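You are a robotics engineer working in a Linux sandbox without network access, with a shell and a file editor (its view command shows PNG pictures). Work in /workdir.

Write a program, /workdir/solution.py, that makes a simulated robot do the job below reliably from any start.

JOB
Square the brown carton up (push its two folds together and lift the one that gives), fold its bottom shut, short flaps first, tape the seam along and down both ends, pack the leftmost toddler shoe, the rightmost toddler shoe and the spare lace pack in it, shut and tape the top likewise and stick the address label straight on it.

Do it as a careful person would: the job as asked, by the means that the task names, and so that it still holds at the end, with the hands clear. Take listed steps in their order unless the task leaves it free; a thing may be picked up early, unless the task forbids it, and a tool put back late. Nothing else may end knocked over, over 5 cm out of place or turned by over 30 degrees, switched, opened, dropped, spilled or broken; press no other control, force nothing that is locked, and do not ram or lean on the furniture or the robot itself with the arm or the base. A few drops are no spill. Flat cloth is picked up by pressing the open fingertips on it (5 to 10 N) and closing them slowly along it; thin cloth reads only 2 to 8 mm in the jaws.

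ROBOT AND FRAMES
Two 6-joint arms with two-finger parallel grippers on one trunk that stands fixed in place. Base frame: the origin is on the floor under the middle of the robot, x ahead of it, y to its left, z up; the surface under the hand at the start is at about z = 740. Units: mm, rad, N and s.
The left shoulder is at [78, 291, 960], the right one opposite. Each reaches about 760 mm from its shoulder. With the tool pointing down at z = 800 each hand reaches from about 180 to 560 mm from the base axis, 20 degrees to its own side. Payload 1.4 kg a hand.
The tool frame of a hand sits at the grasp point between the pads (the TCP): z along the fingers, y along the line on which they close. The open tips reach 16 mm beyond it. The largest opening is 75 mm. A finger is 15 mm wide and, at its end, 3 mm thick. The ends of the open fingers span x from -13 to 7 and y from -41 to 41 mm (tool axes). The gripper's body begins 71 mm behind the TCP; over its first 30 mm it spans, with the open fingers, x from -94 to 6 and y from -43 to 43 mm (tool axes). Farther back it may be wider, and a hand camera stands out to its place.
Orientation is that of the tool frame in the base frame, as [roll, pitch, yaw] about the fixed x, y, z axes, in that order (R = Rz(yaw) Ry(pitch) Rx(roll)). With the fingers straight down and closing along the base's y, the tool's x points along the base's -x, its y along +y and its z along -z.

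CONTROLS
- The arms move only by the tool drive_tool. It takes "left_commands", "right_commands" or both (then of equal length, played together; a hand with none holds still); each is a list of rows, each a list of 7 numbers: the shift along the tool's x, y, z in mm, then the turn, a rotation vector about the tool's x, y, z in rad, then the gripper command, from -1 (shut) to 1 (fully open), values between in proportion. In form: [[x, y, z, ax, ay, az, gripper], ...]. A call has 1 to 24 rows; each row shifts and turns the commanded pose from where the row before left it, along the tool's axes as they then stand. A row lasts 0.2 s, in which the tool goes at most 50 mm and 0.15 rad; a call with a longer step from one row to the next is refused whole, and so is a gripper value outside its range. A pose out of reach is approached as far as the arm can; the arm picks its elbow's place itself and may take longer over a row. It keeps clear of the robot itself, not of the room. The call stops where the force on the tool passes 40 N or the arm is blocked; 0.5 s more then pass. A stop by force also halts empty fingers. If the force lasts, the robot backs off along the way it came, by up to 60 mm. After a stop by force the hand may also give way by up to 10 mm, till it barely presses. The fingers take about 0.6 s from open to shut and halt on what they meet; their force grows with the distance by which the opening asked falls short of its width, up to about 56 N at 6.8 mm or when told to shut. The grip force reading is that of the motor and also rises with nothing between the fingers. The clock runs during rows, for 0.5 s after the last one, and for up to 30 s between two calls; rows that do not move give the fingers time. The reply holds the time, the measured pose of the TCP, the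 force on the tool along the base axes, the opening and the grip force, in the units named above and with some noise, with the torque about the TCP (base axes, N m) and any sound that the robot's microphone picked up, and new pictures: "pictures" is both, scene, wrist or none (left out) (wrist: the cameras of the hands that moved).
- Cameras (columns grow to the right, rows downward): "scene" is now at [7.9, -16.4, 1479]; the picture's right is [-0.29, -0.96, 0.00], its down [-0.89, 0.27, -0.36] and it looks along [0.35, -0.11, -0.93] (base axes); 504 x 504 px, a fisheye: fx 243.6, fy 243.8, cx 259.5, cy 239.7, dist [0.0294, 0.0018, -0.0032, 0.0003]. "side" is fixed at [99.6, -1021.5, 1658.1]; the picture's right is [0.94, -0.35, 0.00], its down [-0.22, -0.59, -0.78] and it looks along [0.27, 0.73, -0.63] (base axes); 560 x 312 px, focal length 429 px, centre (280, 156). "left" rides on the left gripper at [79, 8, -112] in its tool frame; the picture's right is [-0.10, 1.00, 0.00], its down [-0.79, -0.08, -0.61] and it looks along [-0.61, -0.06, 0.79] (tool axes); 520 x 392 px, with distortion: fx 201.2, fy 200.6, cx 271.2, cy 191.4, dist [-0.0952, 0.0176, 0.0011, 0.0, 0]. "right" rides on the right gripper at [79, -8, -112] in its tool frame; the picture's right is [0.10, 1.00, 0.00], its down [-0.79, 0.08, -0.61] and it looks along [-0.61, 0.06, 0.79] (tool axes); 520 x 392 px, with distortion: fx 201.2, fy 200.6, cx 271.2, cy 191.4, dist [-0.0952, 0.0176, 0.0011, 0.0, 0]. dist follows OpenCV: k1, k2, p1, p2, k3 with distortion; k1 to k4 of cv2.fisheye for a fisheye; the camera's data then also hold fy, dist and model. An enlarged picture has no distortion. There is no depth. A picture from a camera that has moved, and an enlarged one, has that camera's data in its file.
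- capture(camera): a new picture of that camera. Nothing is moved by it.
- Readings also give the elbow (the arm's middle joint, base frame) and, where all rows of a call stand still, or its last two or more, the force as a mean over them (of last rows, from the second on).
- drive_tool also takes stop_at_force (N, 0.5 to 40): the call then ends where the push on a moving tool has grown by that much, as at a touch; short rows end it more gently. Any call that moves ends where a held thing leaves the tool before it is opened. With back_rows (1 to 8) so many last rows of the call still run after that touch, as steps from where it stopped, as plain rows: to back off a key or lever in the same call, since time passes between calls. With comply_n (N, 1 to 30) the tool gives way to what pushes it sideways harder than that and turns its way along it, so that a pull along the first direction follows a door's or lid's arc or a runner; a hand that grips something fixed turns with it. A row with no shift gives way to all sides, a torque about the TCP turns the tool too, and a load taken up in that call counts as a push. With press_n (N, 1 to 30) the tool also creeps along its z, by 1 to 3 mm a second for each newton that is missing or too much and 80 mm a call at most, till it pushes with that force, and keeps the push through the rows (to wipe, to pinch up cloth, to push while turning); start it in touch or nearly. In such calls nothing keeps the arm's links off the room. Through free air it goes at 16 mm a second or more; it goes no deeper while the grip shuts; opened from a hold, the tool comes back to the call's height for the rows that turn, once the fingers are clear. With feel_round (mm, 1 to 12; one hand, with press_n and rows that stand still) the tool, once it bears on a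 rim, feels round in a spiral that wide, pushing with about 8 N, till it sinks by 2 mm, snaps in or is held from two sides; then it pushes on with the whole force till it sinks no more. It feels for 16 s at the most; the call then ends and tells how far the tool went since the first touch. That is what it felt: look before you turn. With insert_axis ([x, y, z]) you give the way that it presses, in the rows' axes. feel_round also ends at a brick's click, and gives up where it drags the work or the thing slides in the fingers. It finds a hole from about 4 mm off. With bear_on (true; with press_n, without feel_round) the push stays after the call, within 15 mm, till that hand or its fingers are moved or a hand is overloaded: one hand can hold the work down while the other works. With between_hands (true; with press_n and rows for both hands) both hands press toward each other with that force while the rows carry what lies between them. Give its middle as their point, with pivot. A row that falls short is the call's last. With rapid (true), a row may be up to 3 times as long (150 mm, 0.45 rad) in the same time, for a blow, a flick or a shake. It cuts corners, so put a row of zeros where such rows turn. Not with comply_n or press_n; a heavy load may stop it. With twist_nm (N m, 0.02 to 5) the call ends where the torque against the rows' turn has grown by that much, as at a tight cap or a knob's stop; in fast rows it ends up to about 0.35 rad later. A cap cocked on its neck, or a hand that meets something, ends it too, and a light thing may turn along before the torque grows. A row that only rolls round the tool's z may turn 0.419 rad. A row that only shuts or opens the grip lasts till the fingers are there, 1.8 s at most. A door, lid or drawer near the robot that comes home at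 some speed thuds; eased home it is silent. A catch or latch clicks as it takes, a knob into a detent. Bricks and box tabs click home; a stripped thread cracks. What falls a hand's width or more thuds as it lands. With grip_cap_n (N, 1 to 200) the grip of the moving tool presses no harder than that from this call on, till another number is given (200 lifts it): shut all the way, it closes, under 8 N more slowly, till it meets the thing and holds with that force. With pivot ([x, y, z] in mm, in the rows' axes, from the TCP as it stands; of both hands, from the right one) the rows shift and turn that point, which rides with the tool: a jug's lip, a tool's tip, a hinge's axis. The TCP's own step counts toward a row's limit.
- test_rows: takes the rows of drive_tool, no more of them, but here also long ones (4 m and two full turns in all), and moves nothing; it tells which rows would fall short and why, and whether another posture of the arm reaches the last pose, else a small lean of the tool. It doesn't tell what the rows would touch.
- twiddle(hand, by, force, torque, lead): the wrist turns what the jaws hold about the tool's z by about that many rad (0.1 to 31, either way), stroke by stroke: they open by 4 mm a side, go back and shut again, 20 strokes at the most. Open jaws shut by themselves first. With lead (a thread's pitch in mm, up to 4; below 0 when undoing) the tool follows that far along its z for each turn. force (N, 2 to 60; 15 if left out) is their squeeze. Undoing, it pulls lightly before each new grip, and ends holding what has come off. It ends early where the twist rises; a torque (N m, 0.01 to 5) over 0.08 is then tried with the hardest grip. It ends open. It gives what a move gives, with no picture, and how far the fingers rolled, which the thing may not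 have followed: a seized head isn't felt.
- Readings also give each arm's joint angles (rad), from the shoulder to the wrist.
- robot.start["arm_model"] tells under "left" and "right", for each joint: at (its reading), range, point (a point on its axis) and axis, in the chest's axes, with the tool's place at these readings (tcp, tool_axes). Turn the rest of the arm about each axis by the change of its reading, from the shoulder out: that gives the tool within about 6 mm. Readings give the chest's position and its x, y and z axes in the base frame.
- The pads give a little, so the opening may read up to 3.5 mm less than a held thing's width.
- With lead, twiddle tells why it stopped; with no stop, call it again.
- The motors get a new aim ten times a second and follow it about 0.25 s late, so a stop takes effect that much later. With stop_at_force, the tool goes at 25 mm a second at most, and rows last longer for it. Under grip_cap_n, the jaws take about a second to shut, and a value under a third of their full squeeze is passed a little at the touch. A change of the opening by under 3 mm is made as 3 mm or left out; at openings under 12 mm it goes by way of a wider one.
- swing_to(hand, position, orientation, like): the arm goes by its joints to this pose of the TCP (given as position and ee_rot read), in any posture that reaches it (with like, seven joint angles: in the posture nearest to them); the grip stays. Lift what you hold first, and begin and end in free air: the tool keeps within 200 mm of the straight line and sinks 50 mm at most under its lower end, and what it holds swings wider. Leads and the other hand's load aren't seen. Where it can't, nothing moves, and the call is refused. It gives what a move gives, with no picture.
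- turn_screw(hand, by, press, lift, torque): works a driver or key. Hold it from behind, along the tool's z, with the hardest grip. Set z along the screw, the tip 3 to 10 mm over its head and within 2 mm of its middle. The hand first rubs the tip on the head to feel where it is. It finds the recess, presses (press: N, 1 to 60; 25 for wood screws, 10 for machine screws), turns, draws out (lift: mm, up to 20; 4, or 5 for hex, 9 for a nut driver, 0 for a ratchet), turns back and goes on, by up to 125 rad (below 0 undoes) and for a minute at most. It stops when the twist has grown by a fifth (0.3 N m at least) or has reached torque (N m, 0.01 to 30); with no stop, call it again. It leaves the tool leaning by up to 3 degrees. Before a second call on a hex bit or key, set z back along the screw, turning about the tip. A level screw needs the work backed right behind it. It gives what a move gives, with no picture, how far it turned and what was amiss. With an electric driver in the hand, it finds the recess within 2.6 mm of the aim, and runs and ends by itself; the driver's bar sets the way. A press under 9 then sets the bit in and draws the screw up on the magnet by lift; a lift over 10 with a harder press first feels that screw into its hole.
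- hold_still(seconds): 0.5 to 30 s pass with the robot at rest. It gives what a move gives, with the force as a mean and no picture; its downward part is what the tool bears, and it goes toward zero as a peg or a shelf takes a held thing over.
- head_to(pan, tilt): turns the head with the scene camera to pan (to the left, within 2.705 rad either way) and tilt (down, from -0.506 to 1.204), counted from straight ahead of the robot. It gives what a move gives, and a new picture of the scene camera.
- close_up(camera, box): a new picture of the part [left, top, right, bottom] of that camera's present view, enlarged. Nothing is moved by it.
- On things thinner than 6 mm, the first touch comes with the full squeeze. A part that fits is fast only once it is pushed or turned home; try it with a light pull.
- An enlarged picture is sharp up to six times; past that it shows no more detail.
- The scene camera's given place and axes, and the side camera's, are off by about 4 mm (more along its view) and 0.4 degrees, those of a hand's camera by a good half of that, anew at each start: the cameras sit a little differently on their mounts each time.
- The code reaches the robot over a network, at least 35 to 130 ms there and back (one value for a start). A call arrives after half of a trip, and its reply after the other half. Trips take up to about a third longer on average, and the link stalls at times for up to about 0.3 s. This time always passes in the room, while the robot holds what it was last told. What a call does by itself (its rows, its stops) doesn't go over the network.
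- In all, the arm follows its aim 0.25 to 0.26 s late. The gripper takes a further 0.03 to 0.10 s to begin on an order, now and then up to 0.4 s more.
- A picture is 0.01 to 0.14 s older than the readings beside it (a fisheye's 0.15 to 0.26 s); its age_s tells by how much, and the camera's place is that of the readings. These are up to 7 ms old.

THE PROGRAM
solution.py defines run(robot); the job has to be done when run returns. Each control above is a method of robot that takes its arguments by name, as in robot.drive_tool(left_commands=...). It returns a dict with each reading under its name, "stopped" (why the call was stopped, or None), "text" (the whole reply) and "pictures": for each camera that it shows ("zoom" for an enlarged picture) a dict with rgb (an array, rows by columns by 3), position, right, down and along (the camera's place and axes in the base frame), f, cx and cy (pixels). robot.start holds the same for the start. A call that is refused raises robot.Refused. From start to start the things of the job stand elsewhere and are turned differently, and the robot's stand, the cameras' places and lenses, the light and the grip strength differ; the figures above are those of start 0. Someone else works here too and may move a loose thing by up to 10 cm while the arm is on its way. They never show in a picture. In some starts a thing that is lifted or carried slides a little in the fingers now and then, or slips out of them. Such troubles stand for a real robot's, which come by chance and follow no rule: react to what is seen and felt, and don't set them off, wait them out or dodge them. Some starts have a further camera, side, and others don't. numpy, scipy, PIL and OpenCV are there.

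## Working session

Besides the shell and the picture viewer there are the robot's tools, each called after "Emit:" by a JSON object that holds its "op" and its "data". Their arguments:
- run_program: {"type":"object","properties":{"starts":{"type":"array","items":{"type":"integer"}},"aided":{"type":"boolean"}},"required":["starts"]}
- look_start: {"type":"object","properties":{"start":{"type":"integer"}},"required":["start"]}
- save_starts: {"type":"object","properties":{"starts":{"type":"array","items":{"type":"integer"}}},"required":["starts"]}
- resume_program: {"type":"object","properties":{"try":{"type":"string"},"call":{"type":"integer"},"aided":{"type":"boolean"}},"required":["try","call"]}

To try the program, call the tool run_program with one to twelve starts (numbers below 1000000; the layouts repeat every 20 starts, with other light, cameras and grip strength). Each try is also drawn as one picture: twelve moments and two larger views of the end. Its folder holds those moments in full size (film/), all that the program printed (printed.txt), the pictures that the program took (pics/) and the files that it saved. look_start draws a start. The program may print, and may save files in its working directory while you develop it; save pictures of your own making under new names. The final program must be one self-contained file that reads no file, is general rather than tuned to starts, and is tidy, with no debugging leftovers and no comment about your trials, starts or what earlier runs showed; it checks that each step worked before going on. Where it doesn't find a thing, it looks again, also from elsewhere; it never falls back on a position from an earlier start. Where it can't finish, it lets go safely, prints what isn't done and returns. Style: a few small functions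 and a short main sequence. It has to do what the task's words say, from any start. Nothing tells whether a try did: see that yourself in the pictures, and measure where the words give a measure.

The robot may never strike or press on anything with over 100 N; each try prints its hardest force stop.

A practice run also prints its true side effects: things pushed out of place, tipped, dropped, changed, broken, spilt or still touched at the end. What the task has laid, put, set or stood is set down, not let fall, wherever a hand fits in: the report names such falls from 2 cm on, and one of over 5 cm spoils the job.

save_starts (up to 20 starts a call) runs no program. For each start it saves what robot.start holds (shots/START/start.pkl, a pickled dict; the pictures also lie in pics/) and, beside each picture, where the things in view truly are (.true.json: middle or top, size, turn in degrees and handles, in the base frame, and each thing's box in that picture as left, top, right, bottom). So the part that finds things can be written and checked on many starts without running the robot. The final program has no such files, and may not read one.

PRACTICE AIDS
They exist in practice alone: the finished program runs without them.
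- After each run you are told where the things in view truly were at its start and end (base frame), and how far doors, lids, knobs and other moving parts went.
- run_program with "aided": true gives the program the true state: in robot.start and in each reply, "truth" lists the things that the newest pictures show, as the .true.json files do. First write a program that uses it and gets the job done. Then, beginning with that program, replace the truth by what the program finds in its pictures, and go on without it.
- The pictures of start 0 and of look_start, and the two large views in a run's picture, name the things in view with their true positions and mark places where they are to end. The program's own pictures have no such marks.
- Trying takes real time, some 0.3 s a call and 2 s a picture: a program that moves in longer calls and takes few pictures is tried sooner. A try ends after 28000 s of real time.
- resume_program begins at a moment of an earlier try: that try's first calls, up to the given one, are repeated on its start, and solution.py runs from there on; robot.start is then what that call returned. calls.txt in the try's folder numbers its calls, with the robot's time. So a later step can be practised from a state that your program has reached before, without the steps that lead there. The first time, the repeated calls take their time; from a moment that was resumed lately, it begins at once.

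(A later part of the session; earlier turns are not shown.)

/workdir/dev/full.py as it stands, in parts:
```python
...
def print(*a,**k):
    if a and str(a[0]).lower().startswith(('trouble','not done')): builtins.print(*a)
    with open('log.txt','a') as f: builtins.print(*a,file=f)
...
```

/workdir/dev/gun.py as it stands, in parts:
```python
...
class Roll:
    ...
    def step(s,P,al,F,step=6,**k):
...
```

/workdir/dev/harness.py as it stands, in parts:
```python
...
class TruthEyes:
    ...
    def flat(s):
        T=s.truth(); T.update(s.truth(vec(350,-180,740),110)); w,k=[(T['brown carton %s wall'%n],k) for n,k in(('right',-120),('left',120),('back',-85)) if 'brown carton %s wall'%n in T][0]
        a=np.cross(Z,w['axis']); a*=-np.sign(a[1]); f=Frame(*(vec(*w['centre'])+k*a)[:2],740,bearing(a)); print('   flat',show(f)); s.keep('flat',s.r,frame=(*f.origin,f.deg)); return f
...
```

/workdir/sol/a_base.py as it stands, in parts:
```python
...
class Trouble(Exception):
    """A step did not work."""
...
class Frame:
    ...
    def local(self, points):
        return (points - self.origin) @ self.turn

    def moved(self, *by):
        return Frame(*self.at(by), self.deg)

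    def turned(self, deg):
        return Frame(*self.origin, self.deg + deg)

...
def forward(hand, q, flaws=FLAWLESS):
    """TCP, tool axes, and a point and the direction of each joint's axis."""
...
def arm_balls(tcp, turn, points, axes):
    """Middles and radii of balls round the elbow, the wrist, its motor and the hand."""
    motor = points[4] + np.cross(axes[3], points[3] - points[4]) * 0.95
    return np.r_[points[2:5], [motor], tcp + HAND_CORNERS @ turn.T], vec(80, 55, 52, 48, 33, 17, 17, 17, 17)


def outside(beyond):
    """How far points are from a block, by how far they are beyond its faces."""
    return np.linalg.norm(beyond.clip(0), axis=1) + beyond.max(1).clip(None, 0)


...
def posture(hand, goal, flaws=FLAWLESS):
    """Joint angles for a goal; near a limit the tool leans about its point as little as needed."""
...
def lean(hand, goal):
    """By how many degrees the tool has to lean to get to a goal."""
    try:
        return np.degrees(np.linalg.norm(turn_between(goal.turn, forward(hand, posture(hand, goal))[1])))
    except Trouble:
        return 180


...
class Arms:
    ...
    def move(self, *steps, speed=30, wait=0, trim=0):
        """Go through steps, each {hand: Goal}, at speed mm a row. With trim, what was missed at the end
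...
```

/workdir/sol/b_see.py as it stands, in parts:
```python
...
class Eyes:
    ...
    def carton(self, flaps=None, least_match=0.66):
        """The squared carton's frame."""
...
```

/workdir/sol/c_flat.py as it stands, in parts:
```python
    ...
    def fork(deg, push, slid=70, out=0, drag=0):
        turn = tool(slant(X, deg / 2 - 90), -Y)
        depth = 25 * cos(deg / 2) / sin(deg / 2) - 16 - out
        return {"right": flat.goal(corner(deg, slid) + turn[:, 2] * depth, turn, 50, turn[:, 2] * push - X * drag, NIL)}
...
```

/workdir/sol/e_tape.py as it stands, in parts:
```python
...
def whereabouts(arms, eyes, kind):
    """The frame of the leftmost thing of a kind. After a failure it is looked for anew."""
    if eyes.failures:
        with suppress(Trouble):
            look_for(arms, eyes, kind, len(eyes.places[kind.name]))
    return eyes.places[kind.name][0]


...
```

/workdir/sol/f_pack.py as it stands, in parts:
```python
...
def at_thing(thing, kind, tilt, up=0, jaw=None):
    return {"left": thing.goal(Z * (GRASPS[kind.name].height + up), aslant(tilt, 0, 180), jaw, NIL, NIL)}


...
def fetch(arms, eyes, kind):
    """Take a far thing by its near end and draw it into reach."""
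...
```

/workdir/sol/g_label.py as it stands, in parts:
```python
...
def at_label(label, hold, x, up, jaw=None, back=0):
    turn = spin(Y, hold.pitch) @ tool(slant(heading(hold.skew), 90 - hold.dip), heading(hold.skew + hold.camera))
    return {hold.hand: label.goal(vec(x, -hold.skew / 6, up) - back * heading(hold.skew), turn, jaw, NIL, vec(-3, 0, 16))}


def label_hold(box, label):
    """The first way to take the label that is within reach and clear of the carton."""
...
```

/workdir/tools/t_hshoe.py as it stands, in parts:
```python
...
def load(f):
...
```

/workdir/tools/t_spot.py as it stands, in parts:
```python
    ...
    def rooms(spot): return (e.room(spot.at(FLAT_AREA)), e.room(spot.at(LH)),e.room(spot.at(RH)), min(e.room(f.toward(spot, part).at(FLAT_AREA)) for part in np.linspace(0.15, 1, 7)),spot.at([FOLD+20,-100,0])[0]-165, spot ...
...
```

```bash
cd /workdir && cat sol/d_box.py; cat tools/t_all.py
```

```text
# ---------------------------------------------------------------- turning the carton
# A carton's frame is at the middle of its walls, with x along the seam toward the right hand.

OPEN, AJAR, SHUT = (0, 0, 0, 0), (90, 90, 45, 45), (90, 90, 90, 90)       # the upper flaps' angles
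STATIONS = [(430, -180, -48), (445, -140, -45), (410, -210, -51), (455, -105, -41), (390, -235, -55),
            (375, -255, -58), (415, -150, -48), (425, -85, -44)]      # where both arms reach all round the carton, best first
LOW_STATIONS = [(460, -190, -56), (425, -200, -64), (400, -240, -66), (495, -115, -52), (400, -165, -72),
                (365, -265, -72), (520, -100, -41)]   # where a level hand at the top flaps clears the robot


def station(eyes, z, spots=STATIONS):
    """Where the carton has room to be folded and taped."""
    def room(spot):
        lane = patch(-200, 240 if z == ON_BOTTOM else 215, -40, 40)
        return min(eyes.room(spot.at(patch(-124, 124, -89, 89))) - 25, eyes.room(spot.at(lane)), 25)
    return max((Frame(x, y, z, deg) for x, y, deg in spots), key=room)


def packing_spot(eyes):
    def room(spot):
        corners = spot.at(patch(-124, 124, -89, 89))
        return min(eyes.room(corners), corners[:, 0].min() - 140, eyes.support(corners) + 65, 65)
    return max((station(eyes, ON_FLAPS).moved(-70, -aside, ON_BOTTOM - ON_FLAPS) for aside in (0, 15, 30, 45, 60)), key=room)


def turn_on_end(arms, eyes):
    """Lift the carton between two finger pads near its upper left edge, so that it swings a quarter turn."""
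    box, spot = eyes.carton(SHUT), station(eyes, ON_END).moved(22, -5, 0)
    start, end = box.moved(-98, 0, 20), spot.moved(20, 0, 96)
    turns = {"left": spin(Y, -60) @ tool(slant(-Y, 54), -X), "right": tool(slant(Y, 52), -X)}

    def axle(part, height=None, push=7.5, gap=0):
        frame = start.toward(end, part)
        up = TABLE + height - frame.origin[2] if height else 0
        return {hand: frame.goal(vec(0, k * (88 + gap), up), turns[hand], 75, push * vec(0, -k, 0.08), vec(-3, 37.5 * k, 16))
                for hand, k in SIDE.items()}
    arms.travel(axle(0, 280, 0, 40))
    arms.settle(axle(0, None, 0, 20))
    arms.move(axle(0, None, 0), axle(0), speed=6, wait=2)
    spy("turn")
    arms.move(axle(0.2, 205), axle(0.3, 245), axle(0.5, 284), speed=8, wait=6)
    spy("turn")
    arms.move(axle(0.6, 258), axle(1), speed=6, wait=2)
    spy("turn")
    arms.move(axle(1, None, 0), axle(1, None, 0, 10), axle(1, 245, 0, 25), speed=8)
    arms.move(axle(1, 290, 0, 40))
    rest_hands(arms)
    eyes.box = spot
    eyes.carton(OPEN)
    if eyes.tape_on(patch(-120, -60, -8, 8, 124)) > 0.5:
        eyes.box = station(eyes, ON_FLAPS)
        raise Trouble("the carton hasn't swung round")


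def turn_on_bottom(arms, eyes):
    """Take the carton by its uppermost flap, turn its opening up and set it down where it is to be packed."""
    box, spot = eyes.carton(), packing_spot(eyes)

    def hold(frame, tipped, up, back=0, jaw=0):
        tip, turn = spin(Y, tipped - 90), tool(slant(Y, 48), -Y)
        height = TABLE + TOP * sin(tipped) + 124 * cos(tipped) + up
        return {"right": Frame(*frame.origin[:2], height, frame.deg).goal(
            tip @ (on_flap(X, 0, 64, off=1.75)[0] - turn[:, 2] * back), tip @ turn, jaw, NIL, NIL)}
    arms.travel(hold(box, 0, 90, 85, 66))
    arms.settle(hold(box, 0, 0, 65, 66))
    arms.move(hold(box, 0, 0, 0, 66), speed=8, trim=3)
    if not 1.2 < arms.grip("right", 0) < 9:
        raise Trouble("the right hand missed the flap")
    spy("turn")
    arms.right.load = NIL, 0.7
    arms.move(*[hold(box.toward(spot, tipped / 90), tipped, 14) for tipped in range(0, 91, 15)], speed=14)
    arms.right.load = NIL, 0
    arms.move(hold(spot, 90, -4), speed=6, wait=1)
    spy("turn")
    arms.grip("right", 50)
    arms.move(hold(spot, 90, 70, jaw=50), speed=15)
    rest_hands(arms)
    eyes.box = spot
    eyes.carton()


def stand_up(arms, eyes):
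    """Take the lying carton by its upper bottom flap, turn its bottom up and stand it on its station."""
    tube, spot = eyes.carton(), station(eyes, ON_FLAPS)

    def hold(frame, tipped, flare, up, back=0, jaw=0):
        tip, inward = spin(X, -tipped), vec(0, cos(flare), -sin(flare))
        fingers = inward * cos(54) + X * sin(54)
        height = TABLE + 136 * sin(tipped) + 88 * cos(tipped) + up
        return {"left": Frame(*frame.origin[:2], height, frame.deg).goal(
            tip @ (vec(-48, -113, 86) - fingers * back), tip @ tool(fingers, inward), jaw, NIL, NIL)}
    arms.travel(hold(tube, 0, 35, 55, 70, 62))
    arms.settle(hold(tube, 0, 35, -18, 70, 62))
    arms.move(hold(tube, 0, 35, 2, -3, 62), speed=8, trim=3)
    arms.move(hold(tube, 0, 35, 14), speed=8, wait=3)
    if not 1.2 < arms.left.opening < 9:
        raise Trouble("the left hand missed the flap")
    arms.left.load = NIL, 1.1
    clear = tube.moved(0, 25, 0)
    arms.move(*[hold(clear, tipped, 8, 22) for tipped in (18, 30)], speed=15)
    arms.move(*[hold(clear.toward(spot, part), tipped, 8, 22)
                for tipped, part in ((45, 0), (60, 0.1), (75, 0.3), (90, 0.6), (90, 1))], speed=15)
    arms.left.load = NIL, 0
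    arms.move(hold(spot, 90, 6, -6), speed=6, wait=1)
    arms.grip("left", 62)
    arms.move(hold(spot, 90, 6, 100, jaw=62), speed=15)
    rest_hands(arms)
    eyes.box = spot
    eyes.carton()


# ---------------------------------------------------------------- flaps

TO_SQUARE, PAST_SQUARE = [-24, 0, 16, 35, 55, 75, 90], [108, 126, 144, 158]


def aslant(along, across, camera):
    """A tool that points down, by so many degrees along the seam and across it."""
    return tool(vec(sin(along) / cos(along), sin(across) / cos(across), -1), heading(camera))


def creasing(deg):
    return np.interp(deg, [0, 14, 160], [0, 4.6, 6])


# A folder tells for each angle of a short flap: the hand, the flap's side, the tool's axes, the place along
# the flap and the force.

def left_folder(deg):
    return "left", -X, aslant(np.interp(deg, [0, 90, 130, 158], [42, 40, 28, 15]), 0, 180), 0, creasing(deg)


def right_folder(deg):
    knots = [5, -12, -20, -8], [28, 24, 22, 12], [-75, -62, -52, -55]
    return "right", X, aslant(*[np.interp(deg, [0, 90, 130, 158], k) for k in knots]), 0, creasing(deg)


def keeper(deg):
    return "right", X, aslant(4, 0, -147), -42, max(0, deg - 45) / 10


def folding(arms, box, folders, deg, push=1, up=0):
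    """A hand that folds nothing holds the carton where it is, against the other's push."""
    step = {}
    for hand, side, turn, along, force in (folder(deg) for folder in folders):
        point, normal = on_flap(side, deg, 66, along, 6.5)
        step[hand] = box.goal(point + up * Z, turn, 0, -normal * push * force)
        against = -(step[hand].push + push * arms[hand].trim) * [1, 1, 0]
    return {hand: step.get(hand) or arms[hand].goal._replace(push=against) for hand in SIDE}


def fold(arms, box, folders, stops):
    arms.travel(folding(arms, box, folders, stops[0] - 4, 0, 60))
    arms.settle(folding(arms, box, folders, stops[0], 0), within=4)
    for last, deg in zip(stops, stops[1:]):
        arms.move(*[folding(arms, box, folders, d) for d in ((last + deg) / 2, deg)], speed=10, trim=6, wait=8 * (deg > 155))
        for _ in range(3):
            if deg < 60 and max(np.linalg.norm(arms[hand].miss()) for hand in SIDE) > 7:
                arms.move(folding(arms, box, folders, deg), speed=10, trim=6)
        log("fold", deg, *[(h[0], (arms[h].miss() @ box.turn).round(), ((arms[h].goal.push + arms[h].trim) @ box.turn).round(1)) for h in SIDE])
    spy("box")


def let_spring(arms, box, folders, deg):
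    steps = [folding(arms, box, folders, d, 0) for d in range(deg - 20, 20, -20)]
    arms.move(*steps, folding(arms, box, folders, 30, 0, 55), speed=15)


def wall_stop(box, gap=0, up=0):
    """The left hand's open fingertips against the left wall."""
    return {"left": box.goal(vec(-127 - gap, 0, 25 + up), aslant(42, 0, 180), 66)}


def pinch(box, up=-6, jaw=None, push=NIL):
    """The right hand at the right flap."""
    turn = tool(slant(Y, 35), -Y)
    return {"right": box.goal(on_flap(X, 0, 72, off=1.75)[0] - turn[:, 2] * up, turn, jaw, push, NIL)}


def lead(arms, box, spot):
    """Take the open carton by its right flap and slide it to a spot."""
    arms.travel(pinch(box, 80, 60))
    arms.settle(pinch(box, 50))
    arms.move(pinch(box), speed=12, wait=1, trim=3)
    if not 1.2 < arms.grip("right", 0) < 9:
        raise Trouble("the right hand missed the flap")
    arms.move(*[pinch(box.toward(spot, part)) for part in np.linspace(0.2, 1, 5)], speed=10, wait=1)


def let_go_of_flap(arms, box):
    arms.grip("right", 50)
    arms.move(pinch(box, 70), speed=15)


def wedge_square(arms, box, spot):
    """With the right flap held, draw the walls square and fold the left flap in, where it keeps them so."""
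    def wedge(frame, deg, force, up=0):
        point, normal = on_flap(-X, deg, 70, -25, 3.5)
        return {"left": frame.goal(point + up * Z, tool(slant(X, 24), Y), 40, -normal * force, vec(-3, -20, 16)),
                **pinch(spot, push=normal * force * [1, 1, 0])}
    arms.travel(wedge(box, -15, 0, 70))
    arms.settle({"left": wedge(box, -15, 0, 35)["left"]})
    arms.move(wedge(box, -15, 0), wedge(box, 0, 0), wedge(box, 10, 2), wedge(spot, 14, 2), wedge(spot, 30, 3),
              wedge(spot, 52, 4), speed=8)
    arms.move(wedge(spot, 30, 0), wedge(spot, 10, 0), wedge(spot, 10, 0, 50), speed=15)


def fold_left_flap(arms, eyes):
    spot = station(eyes, eyes.box.origin[2])
    lead(arms, eyes.carton(), spot)
    eyes.box = spot
    if spot.origin[2] == ON_FLAPS:
        wedge_square(arms, eyes.carton(), spot)
    box = eyes.carton()
    fold(arms, box, [left_folder], TO_SQUARE + PAST_SQUARE)
    let_spring(arms, box, [left_folder], 158)
    let_go_of_flap(arms, box)


def fold_right_flap(arms, eyes):
    box = eyes.carton((90, 0, 0, 0))
    arms.travel(wall_stop(box, 35, 135))
    arms.settle(wall_stop(box, 25))
    arms.move(wall_stop(box), speed=8)
    fold(arms, box, [right_folder], TO_SQUARE + [96])
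    let_spring(arms, box, [right_folder], 96)
    arms.move(wall_stop(box, 30), wall_stop(box, 35, 135))
    if box.origin[2] == ON_FLAPS:
        fold(arms, box, [left_folder, right_folder], [35, 65, 90] + PAST_SQUARE)
        let_spring(arms, box, [left_folder, right_folder], 158)
    rest_hands(arms)
    eyes.flaps = (90, 70, 0, 0)


def flap_end(box, side, deg, back=0, jaw=None, press=0):
    """The level left hand at the left end of a long flap."""
    point, hinge = (on_flap(side, deg, out, 0, 1.75)[0] for out in (67, 0))
    turn = tool(X + 0.18 * unit(hinge - point) - 0.1 * Z * (box.origin[2] < 850), hinge - point)
    return {"left": box.goal(point - 104 * X - back * turn[:, 2], turn, jaw, -press * Z, NIL)}


def steer(arms, eyes, side, deg, spots):
    """Take a long flap by its end and slide the carton to its station. Tell where that is by the hand's readings."""
    held, spot = eyes.carton(), station(eyes, eyes.box.origin[2], spots)
    arms.travel(flap_end(held.moved(0, 0, 45), side, deg, 70, 56))
    arms.settle(flap_end(held, side, deg, 55))
    arms.move(flap_end(held, side, deg), speed=10, wait=1, trim=3)
    if not 1.2 < arms.grip("left", 0) < 9:
        raise Trouble("the left hand missed the flap")
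    for _ in range(3):
        box, last = eyes.carton(), held
        if box.apart(spot) < 12:
            break
        held = Frame(*spot.at(box.local(held.origin)), held.deg + spot.deg - box.deg)
        arms.move(*[flap_end(last.toward(held, part), side, deg) for part in (0.3, 0.7, 1)], speed=10, wait=1)
    return held


def let_go_of_end(arms, held, side, deg):
    arms.grip("left", 36)
    arms.move(flap_end(held, side, deg, 55), flap_end(held.moved(0, 0, 45), side, deg, 70), speed=15)


def roll_flap(arms, eyes, side, keep=False):
    """The light carton would tip under a push, so the hand turns the flap while it bears down.
    With keep, the right flap is held down meanwhile: over the goods it can't be bent far enough to stay so."""
    held = steer(arms, eyes, side, 0, LOW_STATIONS if eyes.box.origin[2] == ON_BOTTOM else STATIONS)
    if keep:
        fold(arms, eyes.box, [keeper], TO_SQUARE[3:] + [97])
    arms.move(*[flap_end(held, side, deg, press=6) for deg in (0, 15, 30, 45, 60, 75, 89)], speed=8, wait=12)
    spy("box")
    log("roll", arms.left.miss() @ held.turn, arms.left.opening)
    if keep:
        arms.shift(right=130 * Z)
    arms.move(flap_end(held, side, 65, press=4), flap_end(held, side, 46), speed=10)
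    let_go_of_end(arms, held, side, 46)
    rest_hands(arms)
    eyes.flaps = AJAR if side[1] < 0 else (90, 90, 45, 0)


def straddle(box, up, press=0):
    """The left hand's open fingertips on both long flaps."""
    return {"left": box.goal(vec(-65, 0, TOP + up), tool(slant(X, 28 + up / 8), -X), 72, -press * Z, vec(4, 0, 16))}


def hold_shut(arms, eyes):
    box = eyes.carton()
    arms.move(straddle(box, 95), speed=40)
    arms.settle(straddle(box, 76))
    box = eyes.carton_from("left")
    arms.settle(straddle(box, 68))
    for up, press in ((45, 2), (30, 8), (12, 14), (0, 18), (0, 20)):
        arms.move(straddle(box, up, press), speed=6, trim=5)
    if eyes.carton(SHUT).flaps[2:].min() < 75 or abs(arms.left.miss()[2]) > 15:
        raise Trouble("the long flaps aren't held shut")


def spy(tag):
    pass


def log(*words):
    print(*words, file=open("log.txt", "a"))
"all steps on an ideal robot: leans and clearances. t_all.py steps|all layouts"
import sys; sys.path.insert(0,'/workdir/dev')
from mock import *
import io,contextlib
ROOMS=pickle.load(open('/workdir/looks/rooms.pkl','rb'))
_aim=Arm.aim; worst={}
def aim(s,g):
    r=_aim(s,g); tcp,turn=forward(s.hand,s.wish)[:2]; worst[s.hand[0]]=max(worst.get(s.hand[0],(0,)),(round(np.degrees(np.linalg.norm(turn_between(g.turn,turn)))),m.n-n0)); return r
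Arm.aim=aim
stiff(); S.print=S.log=lambda *a,**k:None; Arm.strain=lambda s:NIL
def grip(s,h,j,most=200):
    s[h].jaw=j if j else 45 if most<99 else 22 if sys._getframe(1).f_code.co_name=='take_gun' else .3 if sys._getframe(1).f_code.co_name=='take_label' else 3; s.move({h:s[h].goal._replace(jaw=None)}); return s[h].jaw
Arms.grip=grip
class ME(Eyes):
    def __init__(s,k):
        s.corner=Frame(*ROOMS[k]); WALLS[:]=[s.corner]; s.failures=0; s.places={}; s.T=things(k); s.flaps=None
        if not any(t[0]=='leaflet' for t in s.T): s.T.append(('leaflet',(*s.corner.at((560 if k==13 else 618,-500,0))[:2],s.corner.deg-90),(420,193,265)))
        def fr(p,o=0): u=bearing(vec(*p[:2],0)-SHOULDER['left']); return Frame(*p[:2],740,u+wrap(p[2]+o-u,180))
        D={n:p for n,p,_ in s.T}; L=LAY[k]
        s.places={SHOE.name:sorted([fr(p,90) for p in L['shoes']],key=lambda f:-f.origin[1]),PACK.name:[fr(D['pack'])],LABEL.name:[fr(L['label'][0],90)],GUN.name:[Frame(*D['gun'][:2],740,wrap(D['gun'][2]))],FLAT.name:[Frame(*L['flat'][0][:2],740,L['flat'][0][2])]}
        g=s.places[GUN.name][0]; s.T=[t for t in s.T if t[0]!='gun']+[('gun',(*g.at((x,y,0))[:2],g.deg+d),sz) for x,y,d,sz in((35,10,0,(88,88,56)),(35,10,45,(88,88,56)),(-89,-17,0,(128,22,44)),(115,-45,0,(76,34,56)))]
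        s.leaflet=np.zeros(MAP.shape[:2],'uint8'); cv2.fillConvexPoly(s.leaflet,cv2.convexHull(cells(Frame(*D['leaflet'][:2],740,D['leaflet'][2]).at(block(-210,210,-96,250,0,1)))),1); s.chart()
    def carton(s,f=None,**k): s.flaps=f or s.flaps; s.box.shear=0; s.box.flaps=vec(*s.flaps); return s.box
    def carton_from(s,h): return s.box
    def label_from(s,h,l): return l
    def thing_from(s,h,k): return s.places[k.name][0]
    def peek(s,*a): return s
    def tape_on(s,p): return float(p is LANE)
    def find(s,kind,*a): return s.places.get(kind.name) or [s.box.moved(0,-42,-TOP)]
S.look_for=lambda a,e,kind,n=1:e.places[kind.name][0]; S.locate=lambda e,kind,*a:e.places[kind.name]
_slide=S.slide_flat
def slide(a,f,end): _slide(a,f,end); e.places[FLAT.name]=[end]; notes.append(show(end))
S.slide_flat=slide
_fetch=S.fetch
def fetch_(a,e,kind): _fetch(a,e,kind); notes.append('fetch')
S.fetch=fetch_
_steer=S.steer
def steer_(a,e,side,deg,spots): 
    c=e.carton; n=[0]
    def c2(f=None):
        n[0]+=1
        if n[0]>2: e.box=station(e,e.box.origin[2],spots)
        return c()
    e.carton=c2; r=_steer(a,e,side,deg,spots); del e.carton; return r
S.steer=steer_
def seam(arms,e,box):
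    R=Roller(arms,box); R.hover(125); arms.move(*[R.goal(*a) for a in ((165,95,92),(163,0,92),(135,0,92),(135,70,92),(60,65,88))]); arms.move(straddle(box,35),side_hold(box,35),side_hold(box,0))
    arms.move(*[R.goal(*a) for a in ((20,65,74),(-20,65,60),(-65,65,41),(-110,65,22),(-140,40,18),(-140,3,27),(-140,3,58),(-160,3,38),(-170,90,38,NIL,-35))],speed=15); R.hover(100); arms.move(side_hold(box,60))
S.tape_seam=seam
S.reach_down=lambda a,h,over:a.settle(over(0))
_bg=S.best_grasp
def bg(*a):
    r=_bg(*a)
    if len(a)>2: notes.append(' '.join(notes)+' g%d/%d/%d'%r+' '*k)
    return r
S.best_grasp=bg
_lh=S.label_hold
def lh(*a): h=_lh(*a); notes.append(show(a[0])+str(tuple(h))+" "*k); return h
S.label_hold=lh
def surface(box,flaps):
    P=carton_shape(box.origin[2],0,flaps); u=np.linspace(0,1,25)[:,None,None]; v=np.linspace(0,1,15)[None,:,None]
    return box.at(np.concatenate([(p[0]+(p[6]-p[0])*u+(p[2]-p[0])*v).reshape(-1,3) for p in P]))
def watch(name):
    f=getattr(Arms,name)
    def g(s,step,*a,**k):
        i=len(m.log); r=f(s,step,*a,**k); fr=sys._getframe(1)
        if getattr(e,'box',None) and e.flaps:
            Q=surface(e.box,e.flaps)
            for h in step:
                d=[(np.linalg.norm(B[0][:,None]-Q,axis=2).min(1)-B[1]).min() for B in (balls(h,*P[h],J[h]) for n,P,J in m.log[i:])]
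                if min(d)<(25 if name=='travel' else 8): near.append('%s:%d-%s-%s %d(%d..%d)'%(fr.f_code.co_name,fr.f_lineno,name,h[0],min(d),d[0],d[-1]))
        return r
    setattr(Arms,name,g)
near=[]
if os.environ.get('NEAR'): watch('travel'); watch('settle')
want=range(99) if sys.argv[1]=='all' else list(map(int,sys.argv[1].split(','))); said=set()
for k in map(int,sys.argv[2:]):
    m=Mock(); n0=0; e=ME(k); arms=Arms(m); e.arms=arms; rest_hands(arms)
    for i,(name,fn,*a) in enumerate(STEPS):
        if i>max(want): break
        if min(want)>=20>i: e.box=station(e,ON_BOTTOM); e.places[SHOE.name]=e.places[PACK.name]=[]; e.chart(); continue
        worst.clear(); notes=[]; n0=m.n; m.log=[]
        try:
            if i in(1,2):
                for *eye,side in VIEWS[a[0]]: arms.move({a[0]:Goal(vec(*eye),tool(vec(360,-170,TABLE)-eye,heading(side))@spin(Y,22),75,NIL,HAND_CORNERS[0])},speed=45)
                arms.move({a[0]:REST[a[0]]})
            elif i: fn(arms,e,*a)
        except Trouble as x: print(k,i,name,'TROUBLE',x); break
        if i not in want or not i: continue
        T=[t for t in e.T if not(t[0] in('shoe','pack') and i>=12 or t[0]=='gun' and 'tape' in name or t[0]=='feeder' and i==20)]
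        with contextlib.redirect_stdout(io.StringIO()): W=report(m,T)
        o=' '.join(notes[-1:]+[near.pop(0) for _ in near[:]]+['%s %d@%d'%(n,*v) for n,v in W.items() if v[0]<(0 if n in('ql','qr','mast','plate','hands') else -15 if 'shoe' in n else 8)]+['lean-%s %d@%d'%(h,*v) for h,v in worst.items() if v[0]>7])
        if o and (i,o) not in said: print('%d/%d'%(k,i),o,end=' | '); said.add((i,o))
    print()
```

```bash
cd /workdir && cat dev/full.py dev/stub.py dev/harness.py; cat tools/build.py; ls runs | tail -12
```

```text
from harness import *
import time
from t_carton import loadpic
NAMES={'shoe':('toddler shoe',90),'lace pack':('spare lace pack',0),'label':('address label',90),'tape gun':('red tape gun',0)}
def true_box(truth,z):
    T={t['name']:t for t in truth or []}; C={}; A=[]; B=[]
    g=lambda n:T.get('brown carton'+n)
    ax=[vec(*g(' %s wall'%n)['axis']) for n in('right','back','left') if g(' %s wall'%n)]
    ax=unit(np.mean(ax,0)) if ax else -X if z==ON_SIDE else Z*np.sign(z-830)
    for n,L,k,h in(('front',A,1,51),('right',B,1,46.6),('back',A,-1,51),('left',B,-1,46.6)):
        w=g('' if n=='front' else ' %s wall'%n)
        for e,sg in(('bottom',1),('top',-1)):
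            f=g(' %s %s flap'%(n,e))
            if f: L.append(-k*sg*vec(*f['axis'])); C[n]=vec(*f['pivot'])-sg*h*ax
        if w:
            C[n]=vec(*w['centre'])
            if 'pivot' in w and not L: L.append(k*unit(C[n]-w['pivot']))
    if not C or not(A or B): return None
    a=unit(C['right']-C['left']) if 'left' in C and 'right' in C else unit(np.mean(A,0)) if A else np.cross(np.mean(B,0),ax)
    b=unit(C['back']-C['front']) if 'back' in C and 'front' in C else unit(np.mean(B,0)) if B else np.cross(ax,a)
    c=np.mean([C[n]-o for n,o in(('right',121*a),('left',-121*a),('back',86*b),('front',-86*b)) if n in C],0)
    now={''.join(w[0] for w in n.split()[2:4]):t['now'] for n,t in sorted(T.items()) if 'now' in t and 'flap' in n}
    return dict(c=c,a=a,b=b,ax=ax,now=now)
def box_text(t): return '(%.0f,%.0f,%.0f,%.0f) th%.0f '%(*t['c'],wrap(bearing(t['a'])+60,180)-60,np.degrees(np.arccos(t['a']@t['b'])))+' '.join('%s%.0f'%kv for kv in t['now'].items() if abs(kv[1])>3.5)
class Dev2(Dev):
    def __init__(s,robot):
        s.tap=Tap(robot); s.arms=Arms(s.tap); s.v={}; S.seen=s.seen; S.spy=s.spy; s.said=None
        if robot.start['time']==0: s.eyes=Eyes(s.arms); return
        s.eyes=Eyes.__new__(Eyes); s.eyes.arms=s.arms; s.eyes.tables={h:[Picture(loadpic('/workdir/runs/093_start23/pics/000_%s.png'%h)).table_colour(MAP[105:205, 90:240])]*7 for h in SIDE}
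        for f in sorted(glob.glob('/workdir/runs/*/ck_*.pkl'),key=os.path.getmtime)[::-1]:
            with open(f,'rb') as h:
                d=key(robot.start)-pickle.load(h)
                if -3<d[0]<9 and abs(d[1:]).max()<4:
                    s.tap.n,s.arms.left,s.arms.right,e,s.v=pickle.load(h); s.eyes.__dict__.update(e); WALLS[:]=[e['corner']] if 'corner' in e else []; print('resumed',f[14:]); return
        raise SystemExit('no checkpoint')
    def keep(s,tag,**more):
        r=s.tap.pic
        pickle.dump(dict(pic=next(iter(r['pictures'].values())),truth=r.get('truth'),arms={h:(s.arms[h].tcp,s.arms[h].turn,s.arms[h].opening) for h in SIDE},ride={h:(s.arms[h].angles,s.arms[h].flaws,s.eyes.errors[h],s.eyes.tables[h]) for h in SIDE},**more),open('d_%03d_%s.pkl'%(s.tap.n,tag.replace(' ','')),'wb'))
    def seen(s,name,p,F,score,match):
        T=s.tap.pic.get('truth') or []; q='' if score>.7 and match>(.8 if name=='carton' else .65) else ' q%.2f/%.2f'%(score,match); cam=next(iter(s.tap.pic['pictures']))[0]
        if name=='carton':
            t=true_box(T,F.origin[2]); s.keep('box',**(t or {}))
            if not t: print('   box?',show(F),F.flaps.round(),q); return
            e=-F.local(t['c'])[:2]; da=wrap(F.deg-bearing(t['a']),180); txt=box_text(t)+(' ERR %s %.0f'%(e.round(),da) if abs(e).max()>6 or abs(da)>2 else '')+q
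            if txt!=s.said: print('   box',txt)
            s.said=txt
        elif name=='near': s.keep('near'); print('   near',F.round(),'%.2f'%match)
        elif name=='roller':
            g=[t for t in T if t['name']=='red tape gun']; A=s.arms.right; G=A.turn@GUN_GRASP.T; r=F
            if g:
                c,h=vec(*g[0]['centre']),vec(*g[0]['handles'][0]); u=unit(h-c); v=unit(np.cross(G[:,2],u)); u0=unit(vec(-93.3,-17.4,0)); r=c+u*(ROLLER@u0)+v*(ROLLER@np.cross(Z,u0))
            s.keep('roller',p=r); print('   roller off %.0f err %.0f m%.2f'%((F-A.place(in_hand(ROLLER)))@G[:,2],(F-r)@G[:,2],match))
        else:
            s.keep(name,F=(*F.origin,F.deg)); n,o=NAMES.get(name,(None,0)); L=[t for t in T if t['name']==n]
            if not L: q and print('  ',cam,name,show(F),q); return
            t=min(L,key=lambda t:np.hypot(*F.local(vec(*t['centre']))[:2])); e=vec(*-F.local(vec(*t['centre']))[:2],wrap(F.deg-t['yaw']-o,180))
            if cam!='z' or q or abs(e).max()>10: print('  ',cam,name,'err',e.round(),q)
    def spy(s,tag):
        if tag in('left','right'): s.tap.capture(camera=tag); s.keep(tag); return
        if not s.eyes.box: return
        s.eyes.look(s.eyes.box.origin+30*Z,75); T=s.tap.pic.get('truth'); t=true_box(T,s.eyes.box.origin[2]); s.keep('spy',**(t or {}))
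        if not t: return
        if tag=='packed':
            F=Frame(*t['c'],wrap(bearing(t['a'])+60,180)-60); print('    in box',[(*F.local(vec(*x['centre'])).round().astype(int).tolist(),x['tilt']) for x in T if x['name'] in('toddler shoe','spare lace pack')])
        elif tag=='turn': print('    > c',t['c'].round(),'phi %.0f'%np.degrees(np.arctan2(-t['a'][2],t['a']@heading(-50))),'b %.0f'%(57*t['b'][2]))
        elif tag=='label':
            F=Frame(*t['c'],wrap(bearing(t['a'])+60,180)-60); print('    label',[(*F.local(vec(*x['centre'])).round().astype(int).tolist(),round(wrap(x['yaw']+90-F.deg,180)),x['tilt'],x['foot_top_z']) for x in T if x['name']=='address label'])
        else: print('    >',box_text(t))
def go(robot,until=99,tries=1):
    d=go1(robot,until,tries); d.eyes.box and d.spy('end'); return d
def go1(robot,until=99,tries=1):
    d=Dev2(robot)
    for i in range(d.v.get('next',0),min(len(STEPS),until+1)):
        try:
            d.eyes.failures=0
            if tries==1: STEPS[i][1](d.arms,d.eyes,*STEPS[i][2:])
            elif not attempt(d.arms,d.eyes,*STEPS[i][1:]): raise Trouble('gave up')
        except Trouble as t: print('TROUBLE',t); return d
        d.v['next']=i+1; d.mark('%d%s'%(i,STEPS[i][1].__name__))
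    return d
import builtins,harness
def print(*a,**k):
    if a and str(a[0]).lower().startswith(('trouble','not done')): builtins.print(*a)
    with open('log.txt','a') as f: builtins.print(*a,file=f)
def hush(): S.print=harness.print=print; S.log=lambda *a:print('#',*a)
if 'solution.py' not in os.listdir('.') or os.getcwd()=='/workdir': print=builtins.print
else: hush()
import sys; sys.path.insert(0,'/workdir/dev')
from full import *
def run(robot): go(robot,tries=3)
"dev only: loads sol/*.py into one namespace, adds checkpoints and truth eyes"
import sys,glob,pickle,json,os,types
sys.path.insert(0,'/workdir/dev'); sys.path.insert(0,'/workdir/tools')
import numpy as np
np.set_printoptions(precision=1,suppress=True,linewidth=200)
S=types.ModuleType('S'); sys.modules['S']=S
for f in sorted(glob.glob('/workdir/sol/*.py')): exec(compile(open(f).read(),f,'exec'),S.__dict__)
from S import *
import cv2
LAY=pickle.load(open('/workdir/looks/layouts.pkl','rb'))
def things(k):
    L=LAY[k]; fl=Frame(*L['flat'][0][:2],740,L['flat'][0][2]); R=[('shoe',s,(54,143,63)) for s in L['shoes']]+[('pack',L['pack'][0],(75,45,28))]
    R+=[('gun',L['gun'][0] if L['gun'] else (*fl.at(vec(365,177,0))[:2],fl.deg+180),(307,125,58))]
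    l=L['label'][0]; R+=[('feeder',(*(vec(*l[:2],0)+27*heading(l[2]+90))[:2],l[2]),(120,118,75))]
    lf=[o for o in L['other'] if 'leaflet' in o[0]]
    if lf: R+=[('leaflet',lf[0][1],(420,193,265))]
    elif k in(0,2,4,5,7,8,11,17): R+=[('leaflet',(*fl.at(vec(0,429,0))[:2],fl.deg),(420,193,265))]
    return R
class Tap:
    "counts calls, keeps checkpoints"
    def __init__(s,robot): s.r=robot; s.start=robot.start; s.Refused=robot.Refused; s.n=0; s.last=robot.start; s.truth=robot.start.get('truth')
    def __getattr__(s,name):
        def f(**k):
            r=getattr(s.r,name)(**k); s.n+=1
            if 'left_position' in r: s.last=r
            if 'truth' in r: s.truth=r['truth']
            if r.get('pictures'): s.pic=r
            if name=='drive_tool':
                x=[l for l in r['text'].split('\n') if l and not l.startswith(('stops so','time','left_','right_','chest','head pan','left joints','right joints'))]
                if x and x[0].replace(', rip','')!='heard: rip': print('   !',s.n,' '.join(x)[:150])
            return r
        return f
def slack(hand, goal):
    q = inverse(hand, goal.point - goal.turn @ goal.at, goal.turn)
    return min((q - LOW).min(), (HIGH - q).min())
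def key(r): return np.r_[r['time'],r['left_position'],r['right_position']]
class Dev:
    def __init__(s,robot,Eyes=None):
        s.tap=Tap(robot); s.arms=Arms(s.tap); s.eyes=(Eyes or TruthEyes)(s.arms); s.v={}
        if robot.start['time']>0:
            for f in sorted(glob.glob('/workdir/runs/*/ck_*.pkl'),key=os.path.getmtime)[::-1]:
                with open(f,'rb') as h:
                    k=pickle.load(h); d=key(robot.start)-k
                    if -.1<d[0]<9 and abs(d[1:]).max()<3:
                        s.tap.n,s.arms.left,s.arms.right,e,s.v=pickle.load(h); s.eyes.__dict__.update(e); print('resumed',f[9:]); break
            else: raise SystemExit('no checkpoint')
    def mark(s,name):
        with open(f'ck_{name}.pkl','wb') as h:
            pickle.dump(key(s.tap.last),h); pickle.dump((s.tap.n,s.arms.left,s.arms.right,{k:v for k,v in s.eyes.__dict__.items() if k not in('arms','r')},s.v),h)
        print('== %s: call %d t%d'%(name,s.tap.n,s.tap.last['time']))
    def show(s,tag=''):
        print('  ',tag,*['| %s miss%s w%.0f'%(h[0],s.arms[h].miss().round().astype(int),s.arms[h].opening) for h in SIDE])
    def zoom(s,cam,P,half):
        from cam import Cam
        try: c=Cam(s.tap.capture(camera=cam)['pictures'][cam])
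        except s.tap.Refused: cam='scene'; c=Cam(s.tap.capture(camera=cam)['pictures'][cam])
        u,v=c.project(np.array(P,float)); H,W=c.rgb.shape[:2]; a=half;b=half*H/W
        u=np.clip(u,a,W-a);v=np.clip(v,b,H-b)
        return s.tap.close_up(camera=cam,box=[int(x) for x in(u-a,v-b,u+a,v+b)])
def show(F): return '(%.0f,%.0f,%.0f,%.0f)'%(*F.origin,F.deg)
class TruthEyes:
    def __init__(s,arms): s.arms=arms; s.k=None
    def layout(s,k):
        s.k=k; m=np.ones((300,400),'uint8')
        for n,p,sz in things(k):
            P=Frame(*p[:2],0,p[2]).at(np.array([(i*sz[0]/2,j*sz[1]/2,0) for i,j in((1,1),(1,-1),(-1,-1),(-1,1))]))
            if n=='gun': P=Frame(*p[:2],0,p[2]).at(np.c_[[(-153,-30),(-153,-5),(-20,-5),(-10,45),(35,63),(80,45),(95,0),(135,-20),(153,-45),(150,-62),(90,-62),(-20,-32)],np.zeros(12)])
            cv2.fillPoly(m,[((P[:,1::-1]+[1000,200])/4).round().astype('int32')],0)
        s.map=4*(cv2.distanceTransform(m,cv2.DIST_L2,5)-cv2.distanceTransform(1-m,cv2.DIST_L2,5))
    def room(s,P): i=((P[...,:2]+[200,1000])/4).round().astype(int); return s.map[i[...,0],i[...,1]].min(-1)
    def zoom(s,P,half):
        u,v=np.clip(s.head.pixels(P),half,504-half)
        return s.arms.robot.close_up(camera='scene',box=[int(x) for x in(u-half,v-half,u+half,v+half)])
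    def keep(s,tag,r,**more):
        pickle.dump(dict(pic=next(iter(r['pictures'].values())),truth=r['truth'],arms={h:(s.arms[h].tcp,s.arms[h].turn,s.arms[h].opening) for h in SIDE},**more),open('d_%03d_%s.pkl'%(s.arms.robot.n,tag),'wb'))
    def truth(s,P=None,half=90):
        s.r=s.zoom(P,half) if P is not None else s.arms.robot.capture(camera='scene')
        s.T=s.r['truth']; return {t['name']:t for t in s.T}
    def survey(s):
        s.head=Picture(s.arms.call('head_to',pan=-.3,tilt=1.1)['pictures']['scene']); f=s.flat()
        s.layout(int(np.argmin([f.apart(Frame(*L['flat'][0][:2],740,L['flat'][0][2])) for L in LAY])))
        for P in((520,180),(520,-200),(300,-520)): s.keep('survey',s.zoom(vec(*P,740),100))
    def flat(s):
        T=s.truth(); T.update(s.truth(vec(350,-180,740),110)); w,k=[(T['brown carton %s wall'%n],k) for n,k in(('right',-120),('left',120),('back',-85)) if 'brown carton %s wall'%n in T][0]
        a=np.cross(Z,w['axis']); a*=-np.sign(a[1]); f=Frame(*(vec(*w['centre'])+k*a)[:2],740,bearing(a)); print('   flat',show(f)); s.keep('flat',s.r,frame=(*f.origin,f.deg)); return f
    def carton(s,guess=None):
        T=s.truth(guess.origin if guess else vec(330,-220,828),90); C={}; A=[]; B=[]
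        g=lambda n:T.get('brown carton'+n)
        ax=[vec(*g(' %s wall'%n)['axis']) for n in('right','back','left') if g(' %s wall'%n)]
        ax=unit(np.mean(ax,0)) if ax else -X if guess is None else Z*np.sign(guess.origin[2]-830)
        for n,L,k,h in(('front',A,1,51),('right',B,1,46.6),('back',A,-1,51),('left',B,-1,46.6)):
            w=g('' if n=='front' else ' %s wall'%n)
            for e,sg in(('bottom',1),('top',-1)):
                f=g(' %s %s flap'%(n,e))
                if f: L.append(-k*sg*vec(*f['axis'])); C[n]=vec(*f['pivot'])-sg*h*ax
            if w:
                C[n]=vec(*w['centre'])
                if 'pivot' in w and not L: L.append(k*unit(C[n]-w['pivot']))
        if not C: print('   box hidden'); return guess
        a=unit(C['right']-C['left']) if 'left' in C and 'right' in C else unit(np.mean(A,0)) if A else np.cross(ax,np.mean(B,0))
        b=unit(C['back']-C['front']) if 'back' in C and 'front' in C else unit(np.mean(B,0)) if B else np.cross(a,ax)
        c=np.mean([C[n]-o for n,o in(('right',120*a),('left',-120*a),('back',85*b),('front',-85*b)) if n in C],0); F=Frame(*c,wrap(bearing(a)+55,180)-55)
        s.now={''.join(w[0] for w in n.split()[2:]):t['now'] for n,t in sorted(T.items()) if 'now' in t and 'carton' in n}
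        s.keep('box',s.r,c=c,a=a,b=b,ax=ax)
        print('   box',show(F),'th%.0f'%np.degrees(np.arccos(a@b)),' '.join('%s%.0f'%(k[:2],v) for k,v in s.now.items() if abs(v)>2.5 and k[1]!='w')); return F
    def roller(s):
        g=s.truth(s.arms.right.place(in_hand(vec(60,-10,20))),60).get('red tape gun'); c,h=vec(*g['centre']),vec(*g['handles'][0]); G=s.arms.right.turn@GUN_GRASP.T; u=unit(h-c); v=unit(np.cross(G[:,2],u)); u0=unit(vec(-93.3,-17.4,0))
        p=c+u*(ROLLER@u0)+v*(ROLLER@np.cross(Z,u0)); s.keep('roller',s.r,p=p)
        return p
def truly(r):
    T={t['name']:t for t in r.arms.robot.capture(camera='scene').get('truth',[])}; g=T.get('red tape gun')
    if not g: return ''
    c,h=vec(*g['centre']),vec(*g['handles'][0]); A=r.arms.right; G=A.turn@GUN_GRASP.T; u=unit(h-c); v=unit(np.cross(G[:,2],u)); u0=unit(vec(-93.3,-17.4,0)); p=c+u*(ROLLER@u0)+v*(ROLLER@np.cross(Z,u0))
    e=np.degrees(np.cross(G@u0,u))@G
    return '| true %d %d %d dh %d %d %d rot %.1f %.1f'%(*r.box.local(p).round(),*((h-A.place(in_hand(vec(-93.3,-17.4,0))))@G).round(),e[1],e[2])
S.truly=lambda r:''
"join sol/*.py into one file without the dev calls"
import ast,glob,re,sys
src=''.join(open(f).read() for f in sorted(glob.glob('/workdir/sol/*.py'))); L=src.split('\n'); drop=set()
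for n in ast.walk(ast.parse(src)):
    if isinstance(n,ast.FunctionDef) and n.name in('spy','seen','log'): drop|=set(range(n.lineno-1,n.end_lineno))
    if isinstance(n,ast.Expr) and isinstance(n.value,ast.Call) and isinstance(n.value.func,ast.Name):
        f=n.value.func.id
        if f in('spy','seen','log') or f=='print' and L[n.lineno-1].strip().startswith('print(" '): drop|=set(range(n.lineno-1,n.end_lineno))
out=re.sub(r'\n{4,}','\n\n\n','\n'.join(l for i,l in enumerate(L) if i not in drop)).rstrip()+'\n'; ast.parse(out)
open(sys.argv[1] if len(sys.argv)>1 else '/workdir/solution.py','w').write(out); print(len(out.split('\n')),'lines')
101_start149
101_start150
101_start152
101_start153
101_start166
102_start13
103_start169
103_start172
103_start173
103_start174
103_start176
103_start177
```

```bash
cd /workdir && tools/e <<'E'
sub(P,'''def best_grasp(kind, source, *later):
    """The turn and the tilt of the left hand that suit a thing's place best, and its later ones too,
    and by how much the hand can't keep to them."""
    def fault(grasp):
        turn, tilt = grasp
        first, *others = (lean("left", at_thing(place, kind, tilt)["left"]) for place in (source.turned(turn), *later))
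        return max(3, first, max(others, default=0) / 3)
''','''def awkward(step, box, height):
    """How far a hand has to lean for a step, plus how much too near its arm comes to a carton of this height."""
    (hand, goal), = step.items()
    if lean(hand, goal) > 30:
        return 180
    balls, radii = arm_balls(*forward(hand, posture(hand, goal)))
    gap = (outside(abs(box.local(balls)) - [124, 89, height]) - radii).min()
    return lean(hand, goal) + max(0, 22 - gap) / 2


def best_grasp(kind, source, box, *later):
    """The turn and the tilt of the left hand that suit a thing's place best, and its later ones too,
    and how awkward they are."""
    def fault(grasp):
        turn, tilt = grasp
        return max(3, awkward(at_thing(source.turned(turn), kind, tilt), box, TOP + 86),
                   *[lean("left", at_thing(place, kind, tilt)["left"]) / 3 for place in later])
''')
sub(P,'''    box = eyes.carton()
    for _ in range(3):
        if best_grasp(kind, eyes.places[kind.name][0])[2] > 12:
            fetch(arms, eyes, kind)
    turn, tilt, _ = best_grasp(kind, eyes.places[kind.name][0], box.moved(x, y, FLOOR + up), box.moved(x, 0, FLOOR + 150))
''','''    box, thing = eyes.carton(), whereabouts(arms, eyes, kind)
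    for _ in range(3):
        if best_grasp(kind, thing, box)[2] > 12 and np.linalg.norm(thing.origin - SHOULDER["left"]) > 550:
            thing = fetch(arms, eyes, kind)
    turn, tilt, _ = best_grasp(kind, thing, box, box.moved(x, y, FLOOR + up), box.moved(x, 0, FLOOR + 150))
''')
sub(P,'''    """Take a far thing by its near end and draw it into reach."""''','''    """Take a far thing by its near end and draw it nearer. Tell where it is then."""''')
sub(P,'''    eyes.places[kind.name][0].origin += 45 * nearer
''','''    thing = eyes.places[kind.name][0]
    thing.origin += 45 * nearer
    return thing
''')
sub(P,'squeeze) < 58:','squeeze) < 68:')
fn(G,'label_hold','''def label_hold(box, label):
    """The first way to take the label that is within reach and clear of the carton."""
    return min(HOLDS, key=lambda hold: max(3, *[awkward(at_label(label, hold, PINCH, 0, back=back), box, TOP) for back in (0, 42)]))
''')
sub(C,'''    eyes.places[kind.name] = sorted(found, key=lambda thing: -thing.origin[1])
''','''    rightmost = min(eyes.places.get(kind.name) or found, key=lambda thing: thing.origin[1])
    eyes.places[kind.name] = sorted(found, key=lambda thing: -np.linalg.norm(thing.origin - rightmost.origin))
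''')
E
grep -n "TROUBLE\|Trouble\|span\|^==\|box" runs/103_start169/log.txt | head -30
```

```text
lint done
2:== 0look_round: call 9 t6
4:== 1calibrate: call 26 t32
6:== 2calibrate: call 44 t63
7:   span 16.5 -22.872558210925547
9:Trouble: stopped in row 10 (left hand): the force on the tool passed its limit at 44 N (the readings are from after the stop); the commanded pose is now the measured one
18:Trouble: the flat carton can't be found
26:Trouble: the flat carton can't be found
34:Trouble: the flat carton can't be found
35:TROUBLE the flat carton can't be found
```

```bash
cd /workdir && tools/e <<'E'
sub(C,'''    rightmost = min(eyes.places.get(kind.name) or found, key=lambda thing: thing.origin[1])
''','''    rightmost = eyes.places.get(kind.name, sorted(found, key=lambda thing: -thing.origin[1]))[-1]
''')
sub(C,'''def square_up(arms, eyes):
''','''def open_up(arms, eyes):
''')
sub(C,'''        raise Trouble("the carton doesn't open")
''','''        raise Trouble("the carton doesn't open")
    slid = 70 - np.clip(-258 - flat.origin[1], 0, 80)
    eyes.box = flat.moved(slid - 85, 0, ON_SIDE - TABLE)
''')
sub(C,'''    slid = 70 - np.clip(-258 - flat.origin[1], 0, 80)
    arms.move(fork(125''','''    arms.move(fork(125''')
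sub(C,'''    eyes.box = flat.moved(slid - 85, 0, ON_SIDE - TABLE)
    if abs(eyes''','''

def square_up(arms, eyes):
    if not eyes.box:
        open_up(arms, eyes)
    if abs(eyes''')
E
python3 - <<'E'
import pickle
R=pickle.load(open('/workdir/looks/rooms.pkl','rb'))
for k in range(20): print(k,[round(x) for x in R[k]],end=' ')
E
echo; (timeout 500 python3 tools/t_all.py 3,4,12,13,14 0 1 2 3 4 5 6 7 8 9 > /tmp/a.txt 2>&1 &  timeout 500 python3 tools/t_all.py 3,4,12,13,14 10 11 12 13 14 15 16 17 18 19 > /tmp/b.txt 2>&1; wait); cat /tmp/a.txt /tmp/b.txt | sed 's/  */ /g'
```

```text
lint done
0 [422, 355, 740, -36] 1 [477, 339, 740, -32] 2 [487, 211, 740, -51] 3 [470, 404, 740, -32] 4 [603, 260, 740, -54] 5 [548, 190, 740, -49] 6 [485, 279, 740, -41] 7 [534, 289, 740, -44] 8 [595, 148, 740, -58] 9 [659, 214, 740, -56] 10 [455, 441, 740, -34] 11 [601, 194, 740, -56] 12 [703, 301, 740, -58] 13 [212, 438, 740, -6] 14 [290, 415, 740, -11] 15 [586, 366, 740, -46] 16 [415, 315, 740, -40] 17 [371, 393, 740, -13] 18 [271, 477, 740, -8] 19 [383, 393, 740, -14] 
Traceback (most recent call last):
 File "/workdir/tools/t_all.py", line 87, in <module>
 elif i: fn(arms,e,*a)
 ~~^^^^^^^^^^^
 File "/workdir/sol/c_flat.py", line 192, in square_up
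 if not eyes.box:
 ^^^^^^^^
AttributeError: 'ME' object has no attribute 'box'
Traceback (most recent call last):
 File "/workdir/tools/t_all.py", line 87, in <module>
 elif i: fn(arms,e,*a)
 ~~^^^^^^^^^^^
 File "/workdir/sol/c_flat.py", line 192, in square_up
 if not eyes.box:
 ^^^^^^^^
AttributeError: 'ME' object has no attribute 'box'
```

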